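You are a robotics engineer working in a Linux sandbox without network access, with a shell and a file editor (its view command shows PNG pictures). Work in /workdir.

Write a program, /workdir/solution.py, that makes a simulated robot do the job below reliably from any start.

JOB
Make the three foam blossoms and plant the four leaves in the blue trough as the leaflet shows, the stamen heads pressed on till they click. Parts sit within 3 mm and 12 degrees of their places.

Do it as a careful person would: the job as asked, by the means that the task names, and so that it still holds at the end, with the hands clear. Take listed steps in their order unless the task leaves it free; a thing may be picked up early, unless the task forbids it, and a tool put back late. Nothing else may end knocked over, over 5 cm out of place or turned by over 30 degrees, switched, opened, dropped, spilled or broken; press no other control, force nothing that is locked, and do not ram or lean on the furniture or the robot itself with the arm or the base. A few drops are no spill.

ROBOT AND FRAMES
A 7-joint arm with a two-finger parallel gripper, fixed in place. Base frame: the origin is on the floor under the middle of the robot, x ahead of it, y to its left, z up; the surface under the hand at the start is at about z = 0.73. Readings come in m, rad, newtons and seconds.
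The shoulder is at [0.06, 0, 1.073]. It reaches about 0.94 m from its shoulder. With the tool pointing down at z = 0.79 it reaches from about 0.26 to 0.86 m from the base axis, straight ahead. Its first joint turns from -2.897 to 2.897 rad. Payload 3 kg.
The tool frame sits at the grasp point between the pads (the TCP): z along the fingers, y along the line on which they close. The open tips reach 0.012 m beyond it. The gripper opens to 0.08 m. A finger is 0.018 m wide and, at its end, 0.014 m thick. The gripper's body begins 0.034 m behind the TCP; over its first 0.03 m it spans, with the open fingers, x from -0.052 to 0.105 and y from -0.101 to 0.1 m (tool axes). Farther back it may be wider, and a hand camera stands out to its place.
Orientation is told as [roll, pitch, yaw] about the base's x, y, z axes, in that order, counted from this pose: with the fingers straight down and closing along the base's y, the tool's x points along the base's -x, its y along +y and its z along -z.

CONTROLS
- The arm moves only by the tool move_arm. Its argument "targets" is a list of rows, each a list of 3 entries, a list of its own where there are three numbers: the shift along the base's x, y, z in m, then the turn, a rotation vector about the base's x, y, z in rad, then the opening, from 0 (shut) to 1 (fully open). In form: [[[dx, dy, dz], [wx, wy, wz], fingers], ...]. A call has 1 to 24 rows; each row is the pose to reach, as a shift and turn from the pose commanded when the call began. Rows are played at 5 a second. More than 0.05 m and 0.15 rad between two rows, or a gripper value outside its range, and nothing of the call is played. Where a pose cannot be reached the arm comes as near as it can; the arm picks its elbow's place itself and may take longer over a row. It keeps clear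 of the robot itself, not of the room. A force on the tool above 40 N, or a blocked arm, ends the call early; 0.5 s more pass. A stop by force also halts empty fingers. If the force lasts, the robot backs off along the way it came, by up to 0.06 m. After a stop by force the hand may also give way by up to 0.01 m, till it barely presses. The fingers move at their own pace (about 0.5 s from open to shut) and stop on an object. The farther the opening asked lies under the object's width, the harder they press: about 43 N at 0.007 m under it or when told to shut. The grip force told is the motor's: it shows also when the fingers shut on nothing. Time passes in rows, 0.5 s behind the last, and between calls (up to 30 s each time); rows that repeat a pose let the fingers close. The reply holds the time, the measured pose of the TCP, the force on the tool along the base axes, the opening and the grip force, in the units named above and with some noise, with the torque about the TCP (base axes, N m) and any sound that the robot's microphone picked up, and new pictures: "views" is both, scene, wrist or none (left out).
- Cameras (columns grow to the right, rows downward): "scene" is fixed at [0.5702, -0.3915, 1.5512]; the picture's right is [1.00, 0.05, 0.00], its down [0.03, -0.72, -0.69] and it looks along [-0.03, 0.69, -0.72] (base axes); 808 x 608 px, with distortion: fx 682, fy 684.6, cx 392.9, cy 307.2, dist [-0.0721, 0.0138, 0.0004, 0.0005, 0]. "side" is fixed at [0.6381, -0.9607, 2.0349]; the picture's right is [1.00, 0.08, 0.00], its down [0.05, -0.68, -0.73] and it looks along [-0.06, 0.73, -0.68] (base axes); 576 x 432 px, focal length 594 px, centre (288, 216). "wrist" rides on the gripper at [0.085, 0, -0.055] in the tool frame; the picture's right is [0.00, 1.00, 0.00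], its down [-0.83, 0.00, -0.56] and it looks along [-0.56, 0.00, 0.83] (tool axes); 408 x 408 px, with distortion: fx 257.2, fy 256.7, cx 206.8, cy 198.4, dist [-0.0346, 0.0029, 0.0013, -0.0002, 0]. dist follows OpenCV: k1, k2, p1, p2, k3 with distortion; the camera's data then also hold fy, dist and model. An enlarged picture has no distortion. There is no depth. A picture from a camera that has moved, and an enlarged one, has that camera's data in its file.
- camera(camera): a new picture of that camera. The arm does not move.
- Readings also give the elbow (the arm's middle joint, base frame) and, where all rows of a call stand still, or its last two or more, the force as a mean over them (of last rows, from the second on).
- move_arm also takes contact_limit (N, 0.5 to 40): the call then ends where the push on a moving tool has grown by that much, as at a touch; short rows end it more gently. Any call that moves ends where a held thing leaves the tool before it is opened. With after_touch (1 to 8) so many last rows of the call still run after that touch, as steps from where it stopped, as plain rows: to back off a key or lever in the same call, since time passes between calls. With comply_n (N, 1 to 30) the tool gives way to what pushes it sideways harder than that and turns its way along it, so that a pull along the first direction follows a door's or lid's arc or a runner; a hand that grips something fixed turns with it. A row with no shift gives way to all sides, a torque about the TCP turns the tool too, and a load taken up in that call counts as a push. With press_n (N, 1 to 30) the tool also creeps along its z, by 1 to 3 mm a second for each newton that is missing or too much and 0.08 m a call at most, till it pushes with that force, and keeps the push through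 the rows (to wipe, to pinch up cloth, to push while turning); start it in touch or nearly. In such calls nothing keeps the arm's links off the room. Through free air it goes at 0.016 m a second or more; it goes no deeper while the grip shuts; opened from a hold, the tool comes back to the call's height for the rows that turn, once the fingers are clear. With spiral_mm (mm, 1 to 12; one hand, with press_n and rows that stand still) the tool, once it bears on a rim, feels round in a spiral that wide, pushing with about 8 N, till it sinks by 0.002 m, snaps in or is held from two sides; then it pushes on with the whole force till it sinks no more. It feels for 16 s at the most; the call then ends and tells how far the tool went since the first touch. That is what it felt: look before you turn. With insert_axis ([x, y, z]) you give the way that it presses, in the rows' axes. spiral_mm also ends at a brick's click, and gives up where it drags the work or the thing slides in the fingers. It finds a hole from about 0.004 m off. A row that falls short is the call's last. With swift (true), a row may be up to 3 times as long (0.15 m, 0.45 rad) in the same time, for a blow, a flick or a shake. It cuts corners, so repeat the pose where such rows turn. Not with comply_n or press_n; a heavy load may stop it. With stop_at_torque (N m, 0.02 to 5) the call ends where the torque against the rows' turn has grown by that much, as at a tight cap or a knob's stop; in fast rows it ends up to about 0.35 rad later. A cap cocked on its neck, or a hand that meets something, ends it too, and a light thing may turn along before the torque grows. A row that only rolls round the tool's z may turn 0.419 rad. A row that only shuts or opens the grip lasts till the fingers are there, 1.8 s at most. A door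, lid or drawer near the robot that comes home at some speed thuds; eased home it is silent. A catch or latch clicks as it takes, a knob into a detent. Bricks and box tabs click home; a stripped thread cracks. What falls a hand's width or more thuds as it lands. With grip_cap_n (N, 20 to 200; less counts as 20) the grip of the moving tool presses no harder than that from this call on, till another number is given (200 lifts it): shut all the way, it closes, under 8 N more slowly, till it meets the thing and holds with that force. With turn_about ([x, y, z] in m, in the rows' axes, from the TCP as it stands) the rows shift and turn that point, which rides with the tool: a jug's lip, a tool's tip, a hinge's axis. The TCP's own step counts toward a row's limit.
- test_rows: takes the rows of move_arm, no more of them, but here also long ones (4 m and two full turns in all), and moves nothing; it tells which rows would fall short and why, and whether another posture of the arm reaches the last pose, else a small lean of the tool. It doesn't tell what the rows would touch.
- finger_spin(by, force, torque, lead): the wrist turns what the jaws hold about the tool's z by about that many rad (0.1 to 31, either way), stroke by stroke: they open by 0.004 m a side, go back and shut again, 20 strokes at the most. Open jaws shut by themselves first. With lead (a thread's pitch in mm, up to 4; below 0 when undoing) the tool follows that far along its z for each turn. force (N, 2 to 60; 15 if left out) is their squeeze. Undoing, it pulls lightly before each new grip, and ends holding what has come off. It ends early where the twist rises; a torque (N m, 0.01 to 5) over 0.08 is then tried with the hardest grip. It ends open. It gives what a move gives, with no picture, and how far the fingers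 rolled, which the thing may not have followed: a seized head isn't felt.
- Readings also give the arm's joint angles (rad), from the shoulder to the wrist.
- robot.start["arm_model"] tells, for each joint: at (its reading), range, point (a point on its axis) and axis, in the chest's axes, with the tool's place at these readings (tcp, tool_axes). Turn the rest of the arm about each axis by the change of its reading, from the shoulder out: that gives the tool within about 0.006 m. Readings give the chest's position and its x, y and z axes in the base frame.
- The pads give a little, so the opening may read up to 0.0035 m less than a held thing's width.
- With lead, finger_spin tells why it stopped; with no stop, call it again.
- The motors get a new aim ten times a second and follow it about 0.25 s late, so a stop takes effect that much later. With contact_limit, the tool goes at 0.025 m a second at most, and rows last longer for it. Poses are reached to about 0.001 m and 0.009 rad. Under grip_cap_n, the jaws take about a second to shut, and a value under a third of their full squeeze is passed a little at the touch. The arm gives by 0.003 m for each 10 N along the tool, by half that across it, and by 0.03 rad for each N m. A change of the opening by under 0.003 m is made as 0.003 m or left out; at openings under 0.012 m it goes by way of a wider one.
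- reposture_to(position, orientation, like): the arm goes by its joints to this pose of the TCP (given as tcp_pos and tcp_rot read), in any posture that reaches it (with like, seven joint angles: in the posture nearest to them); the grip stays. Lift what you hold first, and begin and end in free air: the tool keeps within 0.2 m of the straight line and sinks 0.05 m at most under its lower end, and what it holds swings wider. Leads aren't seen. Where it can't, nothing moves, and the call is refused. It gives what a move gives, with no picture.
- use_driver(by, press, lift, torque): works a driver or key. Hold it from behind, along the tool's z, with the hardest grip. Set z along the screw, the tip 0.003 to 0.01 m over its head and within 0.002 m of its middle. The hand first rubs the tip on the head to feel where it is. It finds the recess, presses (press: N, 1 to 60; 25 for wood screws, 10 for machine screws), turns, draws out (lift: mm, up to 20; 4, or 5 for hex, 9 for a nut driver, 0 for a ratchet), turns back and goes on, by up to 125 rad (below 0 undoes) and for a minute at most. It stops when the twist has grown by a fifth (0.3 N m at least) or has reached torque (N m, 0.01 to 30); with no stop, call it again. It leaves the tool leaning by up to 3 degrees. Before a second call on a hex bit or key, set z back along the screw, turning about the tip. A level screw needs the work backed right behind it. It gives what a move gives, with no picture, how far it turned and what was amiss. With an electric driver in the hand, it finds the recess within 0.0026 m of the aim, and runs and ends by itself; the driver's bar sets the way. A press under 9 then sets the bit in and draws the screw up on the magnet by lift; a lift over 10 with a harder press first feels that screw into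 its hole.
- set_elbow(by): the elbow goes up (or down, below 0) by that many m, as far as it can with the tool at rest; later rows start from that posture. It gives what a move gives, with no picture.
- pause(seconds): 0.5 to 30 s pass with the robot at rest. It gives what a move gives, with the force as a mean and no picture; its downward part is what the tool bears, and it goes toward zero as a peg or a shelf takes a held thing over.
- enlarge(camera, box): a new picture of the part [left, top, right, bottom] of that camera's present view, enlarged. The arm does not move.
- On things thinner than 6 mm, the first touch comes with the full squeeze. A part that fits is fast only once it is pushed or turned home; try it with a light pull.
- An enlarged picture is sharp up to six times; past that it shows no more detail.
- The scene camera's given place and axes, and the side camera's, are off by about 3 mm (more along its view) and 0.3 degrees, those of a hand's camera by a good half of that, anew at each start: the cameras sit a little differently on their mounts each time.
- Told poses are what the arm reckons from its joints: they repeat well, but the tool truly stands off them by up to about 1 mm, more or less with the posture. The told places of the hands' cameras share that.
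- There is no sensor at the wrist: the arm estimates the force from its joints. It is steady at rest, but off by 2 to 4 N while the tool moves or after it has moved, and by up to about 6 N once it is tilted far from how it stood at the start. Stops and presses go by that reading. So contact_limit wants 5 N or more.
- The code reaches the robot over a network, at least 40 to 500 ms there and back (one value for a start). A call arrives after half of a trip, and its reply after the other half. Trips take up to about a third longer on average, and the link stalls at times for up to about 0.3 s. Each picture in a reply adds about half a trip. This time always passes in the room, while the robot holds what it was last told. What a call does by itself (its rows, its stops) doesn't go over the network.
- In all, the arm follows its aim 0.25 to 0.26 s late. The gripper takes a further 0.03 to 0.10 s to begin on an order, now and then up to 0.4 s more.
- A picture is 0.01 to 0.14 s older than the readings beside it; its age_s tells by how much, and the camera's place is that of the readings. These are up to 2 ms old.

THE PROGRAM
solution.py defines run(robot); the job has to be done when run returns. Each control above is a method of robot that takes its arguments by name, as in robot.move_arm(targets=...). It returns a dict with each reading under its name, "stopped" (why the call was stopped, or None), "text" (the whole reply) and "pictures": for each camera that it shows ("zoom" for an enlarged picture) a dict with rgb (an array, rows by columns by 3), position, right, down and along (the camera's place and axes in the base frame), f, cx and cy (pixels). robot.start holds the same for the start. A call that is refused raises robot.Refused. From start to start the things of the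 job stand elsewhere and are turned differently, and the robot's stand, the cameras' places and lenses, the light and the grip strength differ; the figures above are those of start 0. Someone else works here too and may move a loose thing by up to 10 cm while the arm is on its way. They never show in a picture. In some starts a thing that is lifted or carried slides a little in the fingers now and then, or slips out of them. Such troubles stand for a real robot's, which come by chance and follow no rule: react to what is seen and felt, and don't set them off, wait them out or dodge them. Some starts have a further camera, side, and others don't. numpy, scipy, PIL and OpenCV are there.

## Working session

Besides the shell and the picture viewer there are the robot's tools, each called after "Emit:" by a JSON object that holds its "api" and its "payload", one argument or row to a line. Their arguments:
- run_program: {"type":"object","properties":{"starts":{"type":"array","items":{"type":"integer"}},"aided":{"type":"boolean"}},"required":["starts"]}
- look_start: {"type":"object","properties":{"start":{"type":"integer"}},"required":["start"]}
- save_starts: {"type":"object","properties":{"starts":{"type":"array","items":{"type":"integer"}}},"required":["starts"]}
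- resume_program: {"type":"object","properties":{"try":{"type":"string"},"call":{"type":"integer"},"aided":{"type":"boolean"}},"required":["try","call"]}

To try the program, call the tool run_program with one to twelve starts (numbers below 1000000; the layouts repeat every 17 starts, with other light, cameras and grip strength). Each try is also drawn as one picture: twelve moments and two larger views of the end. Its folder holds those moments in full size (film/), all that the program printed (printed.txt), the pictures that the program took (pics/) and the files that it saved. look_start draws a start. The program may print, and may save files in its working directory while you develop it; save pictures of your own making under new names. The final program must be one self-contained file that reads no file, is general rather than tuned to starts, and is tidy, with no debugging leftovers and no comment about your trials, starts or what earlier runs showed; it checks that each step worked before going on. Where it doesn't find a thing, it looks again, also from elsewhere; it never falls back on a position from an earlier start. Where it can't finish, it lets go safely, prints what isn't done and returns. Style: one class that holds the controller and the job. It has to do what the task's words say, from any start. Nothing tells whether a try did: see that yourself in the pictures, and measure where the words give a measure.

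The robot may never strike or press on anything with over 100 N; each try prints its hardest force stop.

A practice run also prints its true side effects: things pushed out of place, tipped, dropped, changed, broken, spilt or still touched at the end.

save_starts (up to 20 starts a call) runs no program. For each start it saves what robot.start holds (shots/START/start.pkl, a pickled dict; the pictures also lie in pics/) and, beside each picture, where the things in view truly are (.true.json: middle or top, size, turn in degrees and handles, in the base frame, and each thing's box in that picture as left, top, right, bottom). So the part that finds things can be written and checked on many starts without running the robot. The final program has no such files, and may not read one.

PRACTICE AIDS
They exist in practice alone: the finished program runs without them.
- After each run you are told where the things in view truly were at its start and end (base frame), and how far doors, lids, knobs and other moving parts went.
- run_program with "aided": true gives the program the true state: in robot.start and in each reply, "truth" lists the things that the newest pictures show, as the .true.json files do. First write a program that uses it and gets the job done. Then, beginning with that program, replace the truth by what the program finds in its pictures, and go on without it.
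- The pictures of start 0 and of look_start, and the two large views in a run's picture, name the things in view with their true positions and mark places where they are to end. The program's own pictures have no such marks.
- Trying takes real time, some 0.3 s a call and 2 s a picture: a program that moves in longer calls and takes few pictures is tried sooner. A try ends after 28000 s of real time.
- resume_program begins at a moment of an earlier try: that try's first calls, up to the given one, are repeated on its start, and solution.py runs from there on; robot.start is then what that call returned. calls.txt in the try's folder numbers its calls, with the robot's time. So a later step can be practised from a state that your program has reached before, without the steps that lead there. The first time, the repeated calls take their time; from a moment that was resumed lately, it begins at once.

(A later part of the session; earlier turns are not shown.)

```bash
cd /workdir; cat src/i_search.py | head -150; sed -n 1,75p src/j_grasp.py
```

```text
# ---------------------------------------------------------------- finding parts, however they lie

COLOURS = dict(calyx="green", leaf="green", large="white", medium="yellow", head="yellow", small="orange")
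SOCKETS = cKDTree(np.array(HOLES + RACK_HOLES) * MM)
SYMMETRY = dict(calyx=72, large=72, medium=72, small=72, leaf=360, head=1)


def make_part(kind, T, sure, merit=0.0):
    return Record(kind=kind, pose=T, sure=sure, merit=merit)


def part_points(part, T=None):
    return apply(part.pose if T is None else T, MODELS[part.kind].hull)


def middle_of(part):
    return apply(part.pose, MODELS[part.kind].middle)


def over_trough(part):
    return box_gap(middle_of(part) * [1, 1, 0], TROUGH) <= 0


def lies_flat(part):
    point = part.pose[:3, 3]
    return (part.kind in LAYERS and part.sure and angle(part.pose[:3, 2], UP) < 6
            and abs(point[2] - support_height(point)) < 4 * MM and np.ptp(support_height(part_points(part))) == 0)


def grain_at(view, point):
    """The width of a pixel at the point."""
    return np.linalg.norm(point - view.eye[:3, 3]) / view.focal[0]


def opened(mask, radius):
    return cv2.morphologyEx(mask.astype(np.uint8), cv2.MORPH_OPEN, disc(radius)) > 0


def grown(mask, radius):
    return cv2.dilate(mask.astype(np.uint8), disc(radius)) > 0


def colour_patches(view, mask, grain):
    """Where the mask clearly has the colour of one or another kind of part."""
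    red, blue = tints(view).transpose(2, 0, 1)
    green, pale = (red < -0.12) & (blue < -0.2), blue > -0.58
    patches = dict(green=(green, 1), white=(~green & (blue > -0.7) & (view.rgb[..., 1] > 90), 7),
                   yellow=(~green & ~pale & (red < 0.35), 2.5), orange=(~pale & (red >= 0.33), 3.5))
    return {colour: opened(mask & patch, radius * MM / grain) for colour, (patch, radius) in patches.items()}


def all_orientations(kind):
    count = 110
    height, round_about = 1 - 2 * np.arange(count) / (count - 0.99), 2.39996 * np.arange(count)
    tips = np.column_stack([np.cos(round_about), np.sin(round_about), 0 * height]) * np.arccos(height)[:, None]
    spins = np.linspace(0, SYMMETRY[kind], SYMMETRY[kind] // 20 + 1, endpoint=False)
    return (np.array([turn(tip) for tip in tips])[:, None] @ np.array([spin(a) for a in spins])).reshape(-1, 4, 4)


def settle(model, poses, shadows, scale):
    """One step that draws each pose into the shadows' room and out to their outlines, and its cost before that."""
    points, every = carried(poses, model.hull), np.arange(len(poses))[:, None]
    spots, pulls, weights = [], [], []
    for view, way_in, outline, grain in ((each.view, each.way_in, each.outline, each.grain) for each in shadows):
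        uv = pixels(view, points).astype(np.float32)
        nearest = (np.sum(uv ** 2, 2)[:, None] - 2 * outline @ uv.transpose(0, 2, 1)).argmin(2)
        way_out = outline - uv[every, nearest]
        way_out *= np.maximum(0, 1 - 1.2 * MM / (grain * np.linalg.norm(way_out, axis=2, keepdims=True) + 1e-9))
        for spot, way in ((points, sample(way_in, uv)), (points[every, nearest], way_out)):
            spots.append(spot)
            pulls.append(way @ view.eye[:3, :2].T * grain)
            weights.append(np.full(spot.shape[1], (2 if spot is points else 1) / spot.shape[1] / len(shadows)))
    gaps = np.where(SOCKETS.query(points[..., :2])[0] < 5 * MM, 1, room_gap(points))
    spots = np.hstack(spots + [points[every, gaps.argmin(1)[:, None]]])
    pulls = np.hstack(pulls + [-gaps.min(1)[:, None, None] * UP])
    weights = np.concatenate(weights + [[0.1]])
    length, middles = np.linalg.norm(pulls, axis=2), carried(poses, model.middle[None])
    rows = np.concatenate([unit(pulls), np.cross(spots - middles, unit(pulls)) / 0.015], 2)
    trust = (rows * (weights / (1 + (length / scale) ** 2) ** 2)[..., None]).transpose(0, 2, 1)
    step = np.linalg.solve(trust @ rows + 0.015 * np.eye(6), trust @ length[..., None])[..., 0]
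    moved = poses.copy()
    moved[:, :3, :3] = Rotation.from_rotvec(step[:, 3:] / 0.015).as_matrix() @ poses[:, :3, :3]
    moved[:, :3, 3] = middles[:, 0] + step[:, :3] - moved[:, :3, :3] @ model.middle
    return moved, np.minimum(length, scale) @ weights / scale


def tilt_and_twist(kind, A, B):
    """The angles between two poses of a part, leaving out turns that make no difference."""
    between = inverse(A) @ B
    twist = np.degrees(np.arctan2(between[1, 0] - between[0, 1], between[0, 0] + between[1, 1]))
    return angle(A[:3, 2], B[:3, 2]), abs(wrapped(twist, SYMMETRY[kind]))


def likely_poses(kind, poses, shadows):
    """The few different poses, reached from the given ones, that match the shadows best."""
    for count, scale in zip(np.geomspace(len(poses), 120, 14).astype(int), np.geomspace(0.01, 0.002, 14)):
        poses, cost = settle(MODELS[kind], poses[:count], shadows, scale)
        poses, cost = poses[cost.argsort()], np.sort(cost)
    chosen = []
    for T in poses[cost < 1.4 * cost[0] + 0.08]:
        if len(chosen) < 8 and all(max(tilt_and_twist(kind, T, S)) > 15 or distance(T, S) > 0.006 for S in chosen):
            chosen.append(T)
    return chosen


def shadow(sight, blob):
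    """The sight with a blob, points on its outline, and the way into the room from each pixel."""
    way_in = distance_transform_edt(~sight.room, return_distances=False, return_indices=True) - np.indices(blob.shape)
    way_in[:, [0, -1]], way_in[:, :, [0, -1]] = 0, 0
    outline = np.argwhere(blob & grown(~blob, 1))[:, ::-1].astype(np.float32)
    return Record(**vars(sight), blob=blob, outline=spread_out(outline, 50),
                  way_in=np.dstack(way_in[::-1]).astype(np.float32))


def head_sense(T, view):
    """Above nil if the head's top is the redder end, as its anthers are."""
    red = tints(view)[..., 0]
    foot, top = [sample(red, pixels(view, apply(T, [(x * MM, y * MM, z * MM) for x in (-3, 0, 3) for y in (-3, 0, 3)])))
                 for z in (4, 21)]
    return float(np.clip(np.median(top) - np.median(foot), -0.15, 0.15))


def judged(kind, fit, shadows):
    """The fit as a part, with how much of the blobs it explains (mm squared) and whether it can be trusted."""
    covered = spilt = sense = 0.0
    for each in shadows:
        area = silhouette(each.view, MODELS[kind], fit.pose) * (each.grain / MM) ** 2 / len(shadows)
        covered, spilt = covered + area[each.blob].sum(), spilt + area[~each.room].sum()
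        sense += 1.5 * head_sense(fit.pose, each.view) / len(shadows) if kind == "head" else 0
    sense += 0.05 * fit.pose[2, 2] * (kind in LAYERS)
    return make_part(kind, fit.pose, spilt < 0.25 * covered and fit.fit > 0.62,
                     (covered - 1.5 * spilt) * (0.2 + fit.fit + sense))


def blobs_of(mask, grain):
    """The mask's separate patches, without specks, the largest first."""
    mask = opened(mask, 0.8 * MM / grain)
    _, labels, stats, _ = cv2.connectedComponentsWithStats(grown(mask, 3 * MM / grain).astype(np.uint8))
    blobs = [(labels == k) & mask for k in np.argsort(-stats[1:, 4]) + 1]
    return [blob for blob in blobs if blob.sum() * (grain / MM) ** 2 > 90]


def coloured_blobs(sight, colour):
    """The blobs not yet explained that hold this colour, less what has another."""
    foreign = np.any([patch for other, patch in sight.patches.items() if other != colour], 0) & ~sight.patches[colour]
    blobs = blobs_of(sight.left & ~grown(foreign, 1.5 * MM / sight.grain), sight.grain)
    return [blob for blob in blobs if np.sum(blob & sight.patches[colour]) * (sight.grain / MM) ** 2 > 35]



# ---------------------------------------------------------------- ways to hold the parts (mm and degrees)

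PAD, SIGHT_TO_PADS, SIDE_ON = box_corners(FINGER[0])[:, ::2], unit([-85, 0, 63]), 50


def pinches(sides, leans, pasts, lows):
    """Tool poses in a part's frame that close across its axis, each with the camera on either hand: coming from a
    side, leaning so far off the axis, the pads reaching so far past the axis and so low along it."""
    side, lean, past, low = [a.ravel() for a in np.meshgrid(sides, leans, pasts, lows)]
    tools, rounds = np.tile(np.eye(4), (2, len(side), 1, 1))
    tools[:, :3, :3] = Rotation.from_rotvec(np.outer(np.radians(lean), [0, 1, 0])).as_matrix() @ POINTING_DOWN[:3, :3]
    tools[:, :3:2, 3] = np.column_stack([-past, low]) * MM - (tools[:, :3:2, :3:2] @ PAD.T).min(2)
    rounds[:, :3, :3] = Rotation.from_rotvec(np.outer(np.radians(side), UP)).as_matrix()
    return np.concatenate([rounds @ tools, rounds @ tools @ spin(180)])


def grasp_set(tools, cost, width, grip, spread):
    """Grasps of a place that wide, with the opening that holds it and the one with which the hand comes and goes."""
    return [Record(tools=tools, cost=cost + np.zeros(len(tools)), width=width * MM, grip=grip * MM, spread=spread * MM,
                   askew=np.eye(4))]


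def shank_grasps(span, width, grip, spread, lows):
    """Grasps of a round shank between two heights; the more of it lies on the pads, the better."""
    tools = pinches(0, range(0, 181, 10), (2.2, 3.4, 4.8, 8), lows)
    axis = carried(inverse(tools), np.outer(np.arange(*span, 0.5) * MM, UP))
    axis[..., 1] = 7 * MM
    covered = (np.clip(-box_gap(axis, FINGER[0]) / (4 * MM), 0, 1) ** 2).sum(1) / 2
    tools, cost = tools[covered > 0.7], 5 / (0.7 + covered[covered > 0.7])
    return [grasp_set(spin(side) @ tools, cost, width, grip, spread)[0] for side in range(0, 360, 10)]


def stalk_grasps():
    """Grasps of the leaf's shank with which the fingers keep off the blade even as they sink into the foam."""
    grasps = joined(shank_grasps((0, 17), 12, 0, 21, (-17, -14, -11, -9.6, -8.4, -7.2, -5, -3, 1, 3, 6)))
    points = mesh([blade("leaf")], 1).points
    root = points[np.abs(points[:, 0] - 7.5 * MM) < 2.6 * MM]
    gaps = [points_gap(tools, 6.3 * MM, 0.012, root) for tools in np.array_split(grasps.tools, 50)]
    return [chosen(grasps, np.concatenate(gaps) > 0)]


def sight_angle(tools):
    """How far the camera looks off the axis of a stamen head that is gripped so; it must see it from the side
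    to tell how it leans."""
    return np.degrees(np.arccos(np.abs(tools[..., 2, :3] @ SIGHT_TO_PADS)))


def brush_grasps(least):
    """Grasps of the stamen head's brush with which the camera looks at least so far off its axis."""
    grasps = joined(shank_grasps((11, 23), 17, 0, 25, (0, 3, 6, 9, 11)))
    aside = sight_angle(grasps.tools)
    return rated(grasps, np.where(aside > least, (np.maximum(0, 60 - aside) / 25) ** 2, np.inf))


def blade_grasps():
    """Grasps of the leaf by the faces of its blade, from all round."""
    tools = [pose(np.array([radius, 0, height]) * MM) @ turn([0, -np.radians(slope), 0]) @ spin(side)
             @ turn([np.pi / 2, 0, 0]) @ pose(UP * (past * MM - PAD_TIP)) @ spin(flip)
             for radius, height, slope in ((17, 19, 23), (27, 22.5, 16), (37, 24.5, 8)) for side in range(0, 360, 10)
             for past in (-2, 2) for flip in (0, 180)]
    return grasp_set(np.array(tools), 1, 1.5, 0, 16)


def rough_grasps(points, T):
    """Pinches at any slant with a part's widest points on the pads: good enough to move it where there is room."""
    turns = np.array([spin(yaw) @ POINTING_DOWN @ turn([roll, pitch, 0]) for yaw in range(0, 360, 10)
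                      for roll in np.linspace(-0.36, 0.36, 7) for pitch in np.linspace(-0.75, 0.75, 11)])
    tools = inverse(pose(axes=T[:3, :3])) @ turns
    local = points @ tools[:, :3, :3]
    ends = [np.average(local, 1, np.exp(side * local[..., 1:2] / (0.4 * MM)) * np.ones(3)) for side in (-1, 1)]
    span, middle = np.abs(ends[1] - ends[0]) / MM, (ends[0] + ends[1]) / 2
    skew, grasps = np.hypot(span[:, 0], span[:, 2]) / span[:, 1], []
    for aside in (-6, -3, 0, 3, 6):
```

```bash
cd /workdir; cat ev.sh seg.sh sub.py b.sh; sh seg.sh 044_start82 700 40 | cut -c1-220
```

```text
# events per slot: ev.sh RUN
python3 - "$@" <<'P'
import sys,re
for run in sys.argv[1:]:
    out=[];cur=None;rev=False
    for l in open('runs/%s/log.txt'%run):
        if l.startswith('=='):
            n=re.sub(r' cpu.*','',l[3:].strip()); n=n.replace(' petal layer','').replace(' of blossom ','').replace('stamen ','').replace(' ',''); rev=False
            if n!=cur: out.append(' '+n[:2]+n[-1]+'#'+re.search(r'#(\d+)',l)[1]+':'); cur=n
            else: out.append(',')
        elif l.startswith(' review'): rev=True
        elif l.startswith(' plan'): out.append({'home':'H','stand':'S','rest':'R'}[re.search(r'-> (\w+)',l)[1]])
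        elif 'hover' in l and '!!' not in l: out.append(l.split()[1][0])
        elif 'lower False' in l: out.append('m')
        elif l.startswith('  press'): out.append('P')
        elif l.startswith('  turned'): out.append('<%s%s>'%('' if 'True' in l else 'NO',l.split()[2]))
        elif l.startswith('  tamped'): out.append('<tamp>')
        elif l.startswith('  lifted'): out.append('^')
        elif 'limit at 40' in l: out.append('[40N]')
        elif l.startswith('  wiped'): out.append('<wipe>')
        elif 'snap' in l: out.append('!')
        elif 'SITS' in l:
            d,t,w=map(float,re.search(r'd([\d.]+) a([\d.]+)/([\d.]+)',l).groups())
            out.append(('.' if rev else '=')+('%.1f/%.0f/%.0f'%(d,t,w) if d>2 or t>7.5 or w>4 else ''))
        elif 'sits badly' in l: out.append('(%sbad '%('rev ' if rev else '')+re.search(r' d([\d.]+ a[\d.]+/\d+)',l)[1]+')')
        elif '!!' in l: out.append('['+re.sub(r'the (leaf|calyx|stamen head|\w+ petal layer)','',' '.join(l.split('|')[0].split()[2:])).strip()[:16]+']')
        elif 'TROUGH' in l: out.append('T')
        elif 'thud' in l: out.append('*')
        elif 'REFUSED' in l: out.append('?')
        elif l.startswith('survey'): out.append('V')
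        elif l.startswith('GAVE') or l.startswith('END'): out.append(' '+l.strip()[:14])
    s=''.join(out); s=re.sub(r' \w+#\d+:Hh=(P!|!P)?(?=[ .])',lambda m:' +',s)
    print(run,s)
P
# seg.sh RUN fromcall nlines
awk -v n=$2 '{ if (!on && $1=="==" && match($0,/#[0-9]+/) && substr($0,RSTART+1,RLENGTH-1)+0>=n) on=1; if (on) print }' runs/$1/log.txt | grep -v '^ look\|^  hover\|^  recovered' | sed -e 's/ cpu[0-9]* real[0-9]*//; s/  */ /g; s/\[ /[/g; s/stopped in row//; s/; the commanded.*//; s/the force on the tool changed by as much as was asked/touch/; s/ t[0-9]* tcp\[[^]]*\]//; s/ sq-*0.00//' | head -${3:-40} | cut -c1-170
def sub(path, old, new):
    s=open(path).read(); assert s.count(old)==1,(path,old[:50],s.count(old)); open(path,'w').write(s.replace(old,new))
def subdef(path, name, new):
    import re
    s=open(path).read(); m=re.search(r'^( *)def %s\(.*?(?=^\n+\1(?:def |# ---)|^\n\n\S|\Z)'%name,s,re.S|re.M); assert m,name
    open(path,'w').write(s[:m.start()]+new.lstrip('\n')+s[m.end():])
cat src/[a-y]_*.py dbg.py ${1:-t1.py} > solution.py
== calyx of blossom 2 #737 ln34 w54.0 g0.1 F[0. -0.3 0.6]
 plan 0.3s xyz[-206.5 -15. -40. ] yaw31.1 tilt0.0 -> home xyz[0.1 18.7 49.5] yaw73.0 tilt0.0 c0.5 G [-1.6 1.1 15.7] th9 ln9 w33
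 grip #750 ln9 w31.2 g5.2 F[0.8 3.9 6.1]
 !! study_held the calyx can't be made out in the fingers | #754 ln9 w30.7 g3.4 F[-2.1 0.6 0.2] fit0.40 n35 d102
== calyx of blossom 2 #763 ln34 w44.0 g0.3 F[-2.3 1.5 0.5]
GAVE UP no calyx was found
END 5 #895 ln0 w44.0 g0.5 F[-0.6 1. -1.5]
```

```bash
cd /workdir; grep -n "calyx of blossom" -A12 runs/044_start82/log.txt | cut -c1-230 | tail -45; cat runs/044_start82/calls.txt | sed -n 640,680p | cut -c1-160; sed -n 150,258p src/i_search.py
```

```text
141-  lower False #595 t796 tcp[-92.1  22.   94.1] ln1 w27.0 g2.6 F[-0.   1.1 -1.5]
142-  held moved0.1 [ 1.9  1.3 15. ] xyz[-95.6  21.3  78.5] yaw0.0 tilt0.1 fit0.95 n1 sq0.07 d077 #600 t801 tcp[-91.1  20.6  93.1] ln8 w27.2 g2.8 F[ 0.9  0.5 -1.6]
143-  slack [-0.4  0.2 -0.1] fit0.96
--
152:== calyx of blossom 1 cpu119 real759 #627 t827 tcp[-83.6   9.7 103.9] ln55 w37.7 g0.0 F[0.1 2.3 0.3]
153- look2 4.0s [-94.  16.  36.] calyx[-206  -13] calyx[-93  16] ['d082', 'd083']
154-  slack [-0.   0.1 -0.1] fit0.98
155-  slack [0.1 0.3 0.2] fit0.99
156-  !! sits badly d0.1 a0.9/15.6 xyz[-94.9  17.1  30.1] yaw-14.6 tilt0.9 fit0.94 n6 sq0.00 d084
157- plan 0.4s xyz[-94.9  17.1  30.1] yaw-14.6 tilt0.9 -> home xyz[-94.9  17.1  31.5] yaw-71.0 tilt0.0 c0.3 G [-0.8 -0.6 15.2] th0 ln1 w33
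158-    stop 656 stopped in row 4: the held thing left the tool; the commanded pose is now the measured one
159-  grip #661 t880 tcp[-96.3  16.2  45.5] ln1 w30.5 g0.9 F[-1.5  0.4 -1.2]
160-  held moved1.1 [ 1.4 -0.1 15.9] xyz[-95.7  16.9  74.8] yaw-13.5 tilt0.9 fit0.86 n35 sq0.00 d085 #665 t884 tcp[-96.6  16.   90.8] ln1 w30.5 g2.1 F[-0.3  1.   0.4]
161-  held moved0.3 [ 1.3  0.1 15.9] xyz[-94.2  17.6  79.3] yaw1.0 tilt0.2 fit0.83 n35 sq0.00 d086 #670 t890 tcp[-95.3  16.6  94.9] ln1 w30.5 g1.5 F[-0.9  1.5 -2.7]
162-  slack [-0.2  0.1 -0.1] fit0.99
163-  hover home xyz[-95.1  17.2  31.4] yaw1.0 tilt0.0
164-  held moved0.8 [ 1.1  0.1 15.6] xyz[-95.2  17.4  65.9] yaw2.3 tilt1.9 fit0.80 n35 sq0.00 d087 #677 t898 tcp[-96.1  16.4  81.5] ln1 w30.5 g1.6 F[-0.6  0.4  0.6]
--
168:== calyx of blossom 2 cpu129 real826 #683 t905 tcp[-96.1  15.1  82.7] ln1 w44.5 g0.0 F[ 1.1  0.3 -1.4]
169- plan 0.3s xyz[-162.9  -90.2  -40. ] yaw45.1 tilt0.0 -> home xyz[ 0.1 18.7 49.5] yaw1.0 tilt0.0 c1.0 G [-2.3 -1.7 15.8] th18 ln18 w33
170-    stop 693 stopped in row 2: the held thing left the tool; the commanded pose is now the measured one
171-  grip #694 t921 tcp[-162.9  -93.4  -23.2] ln18 w30.0 g0.1 F[1.1 4.  2.9]
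172-  !! study_held the calyx is not in the fingers | #697 t926 tcp[-162.8  -93.    22.1] ln18 w30.0 g0.0 F[-0.4  0.9 -1. ] fit0.67 n1 sq0.00 d089
173- look1 3.7s [-162.  -89.  -40.] large[-334 -118] medium[-168 -202] small[-109 -135] calyx[-205  -13] leaf[-149  -48] leaf[-42 -73] leaf?[-236 -143] ['d090']
174-survey {'calyx': 1, 'leaf': 1, 'large': 2, 'medium': 3, 'head': 3, 'small': 3} clues 13
175-  recovered #737 t984 tcp[395.5  50.2 142.9] ln34 w54.0 g0.1 F[ 0.  -0.3  0.6]
176:== calyx of blossom 2 cpu146 real902 #737 t984 tcp[395.5  50.2 142.9] ln34 w54.0 g0.1 F[ 0.  -0.3  0.6]
177- plan 0.3s xyz[-206.5  -15.   -40. ] yaw31.1 tilt0.0 -> home xyz[ 0.1 18.7 49.5] yaw73.0 tilt0.0 c0.5 G [-1.6  1.1 15.7] th9 ln9 w33
178-  grip #750 t1005 tcp[-208.   -12.   -20.4] ln9 w31.2 g5.2 F[0.8 3.9 6.1]
179-  !! study_held the calyx can't be made out in the fingers | #754 t1010 tcp[-207.8  -12.6   25. ] ln9 w30.7 g3.4 F[-2.1  0.6  0.2] fit0.40 n35 sq0.00 d102
180- look1 3.4s [-270.  -20.  -40.] large[-390   64] large[-334 -118] medium[-281   89] leaf[-125  -78] leaf?[-349  -29] leaf?[-344 -170] ['d103']
181-  recovered #763 t1024 tcp[-304.8  -39.6  137.1] ln34 w44.0 g0.3 F[-2.3  1.5  0.5]
182:== calyx of blossom 2 cpu152 real943 #763 t1024 tcp[-304.8  -39.6  137.1] ln34 w44.0 g0.3 F[-2.3  1.5  0.5]
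183- look2 0.5s [-95.  80. -32.] leaf?[-98  10] ['d104', 'd105']
184- look2 0.5s [-98.  10. -32.] leaf?[-86 -32] ['d106', 'd107']
185- look2 0.4s [-86. -32.   8.] small[  -3 -113] small[-109 -135] leaf[-125  -78] leaf?[ -94 -151] leaf?[-164 -168] ['d108', 'd109']
186- look2 0.5s [146.  61. -32.] leaf?[76 64] ['d110', 'd111']
187- look2 0.5s [ 76.  64. -32.] leaf?[39  5] ['d112', 'd113']
188- look2 0.5s [ 39.   5. -32.] leaf?[46 41] ['d114', 'd115']
189- look2 0.5s [46. 41.  8.] leaf?[-5 39] leaf?[ 2 -1] ['d116', 'd117']
190- look2 0.4s [-5. 39.  8.] leaf?[-22 -30] leaf?[ 20 -35] ['d118', 'd119']
191- look2 0.4s [-22. -30.   8.] small[  -3 -113] leaf?[ 43 -71] leaf?[ 20 -35] ['d120', 'd121']
192- look2 0.4s [ 20. -35.   8.] small[  -3 -113] leaf?[  -2 -121] leaf?[ 43 -71] ['d122', 'd123']
193- look2 0.5s [ 43. -71. -32.] small[  -3 -113] leaf?[ -2 -99] ['d124', 'd125']
194- look2 3.1s [ -2. -99. -32.] small[  71 -134] small[  -4 -112] leaf?[  16 -147] leaf?[-27 -75] ['d126', 'd127']
640 851.3 s enlarge
641 851.5 s enlarge
642 852.9 s reposture_to
643 854.5 s reposture_to
644 855.4 s reposture_to
645 856.2 s move_arm
646 856.4 s enlarge
647 856.6 s enlarge
648 859.1 s move_arm
649 860.8 s reposture_to
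650 862.8 s reposture_to
651 864.2 s reposture_to
652 865.3 s move_arm
653 865.4 s enlarge
654 867.0 s move_arm
655 868.9 s move_arm
656 870.4 s move_arm
657 872.0 s move_arm
658 873.9 s move_arm
659 876.1 s move_arm
660 877.9 s move_arm
661 880.0 s move_arm
662 881.3 s move_arm
663 882.5 s move_arm
664 884.2 s move_arm
665 884.3 s enlarge
666 886.9 s reposture_to
667 888.0 s reposture_to
668 889.0 s reposture_to
669 890.0 s move_arm
670 890.4 s enlarge
671 891.7 s enlarge
672 892.9 s move_arm
673 893.9 s move_arm
674 895.0 s move_arm
675 896.1 s move_arm
676 897.8 s move_arm
677 897.9 s enlarge
678 901.2 s move_arm
679 903.1 s move_arm
680 903.2 s enlarge


def blob_heights(colour, blob, sights):
    """Where a blob of the last sight may lie: on what is under it, or where the others show the same colour."""
    view, uv = sights[-1].view, np.argwhere(blob)[::5, ::-1]
    on_soil = support_height(at_height(view, uv.mean(0), 0.008)) == 0
    heights = np.r_[0.008 + (0 if on_soil else MAT[2, 1]), np.arange(-0.04, 0.09, 0.004)]
    shares = np.zeros(len(heights))
    for sight in sights[:-1]:
        alike = grown(sight.left & sight.patches[colour], 2 * MM / sight.grain)
        alike = np.pad(alike[1:-1, 1:-1], 1).astype(np.float32)
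        shares += [sample(alike, pixels(sight.view, at_height(view, uv, z))).mean() for z in heights]
    best = shares.argmax()
    raised = shares[best] > shares[0] + 0.15 and abs(heights[best] - heights[0]) > 0.01
    return heights[[0, best]] if raised else heights[:1]


def explain(colour, blob, height, sights, random):
    """The part of that colour which best explains a blob of the last sight, and what the others show there."""
    view, uv = sights[-1].view, np.argwhere(blob)[:, ::-1]
    spots = at_height(view, uv, height)
    point, kinds = spots.mean(0), [kind for kind in COLOURS if COLOURS[kind] == colour]
    if np.any(grown(blob, 2) & sights[-1].cut) and np.abs(uv - view.centre).max(1).min() > view.size[0] / 6:
        return make_part(kinds[-1], pose(point - MODELS[kinds[-1]].middle), False)
    shadows = [shadow(sights[-1], blob)]
    for sight in sights[:-1]:
        there = np.zeros_like(blob)
        there[tuple(np.clip(pixels(sight.view, spots), 0, sight.view.size - 1).astype(int).T[::-1])] = True
        same = [other for other in coloured_blobs(sight, colour) if np.any(other & grown(there, 4 * MM / sight.grain))]
        if same:
            shadows.append(shadow(sight, np.any(same, 0)))
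    parts = []
    for kind in kinds:
        poses = all_orientations(kind)
        poses = np.resize(poses, (max(600, len(poses)), 4, 4))
        aside = (random.choice(spots, len(poses)) - point) * random.random((len(poses), 1)) ** 2
        poses[:, :3, 3] = point + aside - poses[:, :3, :3] @ MODELS[kind].hull.mean(0)
        for T in likely_poses(kind, poses, shadows):
            fit = refine(MODELS[kind], T, [each.view for each in shadows], shift=1.5 * len(shadows), tilt=8, twist=8)
            parts.append(judged(kind, fit, shadows))
    return max(parts, key=lambda part: part.merit)


def make_sight(view, known):
    """A view sorted into what is left to explain, its colours, and the room within which a part may lie.
    Where a known part is, only another colour tells of something in front of it."""
    view, grain = behind(view, known), grain_at(view, at_height(view, view.centre, MAT[2, 1]))
    mask, blind = foreground(view)
    shown = np.array([""] + [COLOURS.get(part.kind, "green") for part in known])[view.owner]
    strange = [patch & ~grown(shown == colour, 2 * MM / grain)
               for colour, patch in colour_patches(view, mask, grain).items()]
    blind |= grown(view.owner > 0, 1.5 * MM / grain) & ~np.any(strange, 0)
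    mask = opened(mask & ~blind, 0.7 * MM / grain)
    room = blind | mask | ~grown(~grown(mask, 3 * MM / grain), 3 * MM / grain)
    cut = np.pad(hand_mask(view)[1:-1, 1:-1], 1, constant_values=True)
    return Record(view=view, grain=grain, left=mask, room=room, cut=cut, patches=colour_patches(view, mask, grain))


def parts_in(views, known, random):
    """The parts, other than the known ones, that the last view shows."""
    sights, parts = [make_sight(view, known) for view in views], []
    last = sights[-1]
    for _ in range(20):
        blobs = [(colour, blob) for colour in last.patches for blob in coloured_blobs(last, colour)]
        if not blobs:
            break
        colour, blob = max(blobs, key=lambda entry: entry[1].sum())
        part = max((explain(colour, blob, height, sights, random) for height in blob_heights(colour, blob, sights)),
                   key=lambda part: (part.sure, part.merit))
        parts.append(part)
        for sight in sights if part.sure else []:
            sight.left &= ~grown(silhouette(sight.view, MODELS[part.kind], part.pose), 2.5 * MM / sight.grain)
        if np.sum(last.left & blob) > 0.85 * blob.sum():
            last.left &= ~blob
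    return parts


def bristly(view, point):
    """How finely patterned the picture is about each pixel, as the brush of a stamen head near the point would be."""
    scale, light = MM / grain_at(view, point), np.log(view.lab[..., 0] + 5)
    fine = np.abs(cv2.GaussianBlur(light, (0, 0), 0.25 * scale) - cv2.GaussianBlur(light, (0, 0), 0.7 * scale))
    fine = cv2.morphologyEx(cv2.GaussianBlur(fine, (0, 0), 0.7 * scale), cv2.MORPH_OPEN, disc(3.5 * scale))
    return cv2.GaussianBlur(fine * (tints(view)[..., 1] < -0.3), (0, 0), 2 * scale)


def heads_in_blossom(views, centre):
    """The stamen head, if any, that lies in a blossom, where its pattern sets it off but not its colours."""
    spots = centre + np.mgrid[-32:33:2, -32:33:2, 0:35:2].reshape(3, -1).T * MM
    pattern = np.min([sample(bristly(view, centre), pixels(view, spots)) for view in views], 0)
    if pattern.max() < 0.05:
        return []
    poses = all_orientations("head")
    poses[:, :3, 3] = spots[pattern.argmax()] - poses[:, :3, 2] * 19 * MM
    fits = sorted((refine(MODELS["head"], T, views, (4, 2.5, 1.5, 0.8), shift=3, tilt=12) for T in poses),
                  key=lambda fit: -fit.fit)
    best = max((refine(MODELS["head"], fit.pose, views, FINE_REACHES[1:], shift=2, tilt=8) for fit in fits[:12]),
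               key=lambda fit: fit.fit + np.mean([head_sense(fit.pose, view) for view in views]))
    return [make_part("head", best.pose, best.fit > 0.56, np.inf)]


def merged(old, new):
    """Both lists of parts, without the doubtful ones that another part accounts for."""
    parts = []
    for part in sorted(new + old, key=lambda part: (not part.sure, -part.merit)):
        alike = [other for other in parts if COLOURS[other.kind] == COLOURS[part.kind]]
        if all(np.linalg.norm((part_points(other) - middle_of(part))[:, :2], axis=1).min() > 0.012 if not part.sure else
               np.linalg.norm(middle_of(other) - middle_of(part)) > 0.009 for other in alike):
            parts.append(part)
    return parts
```

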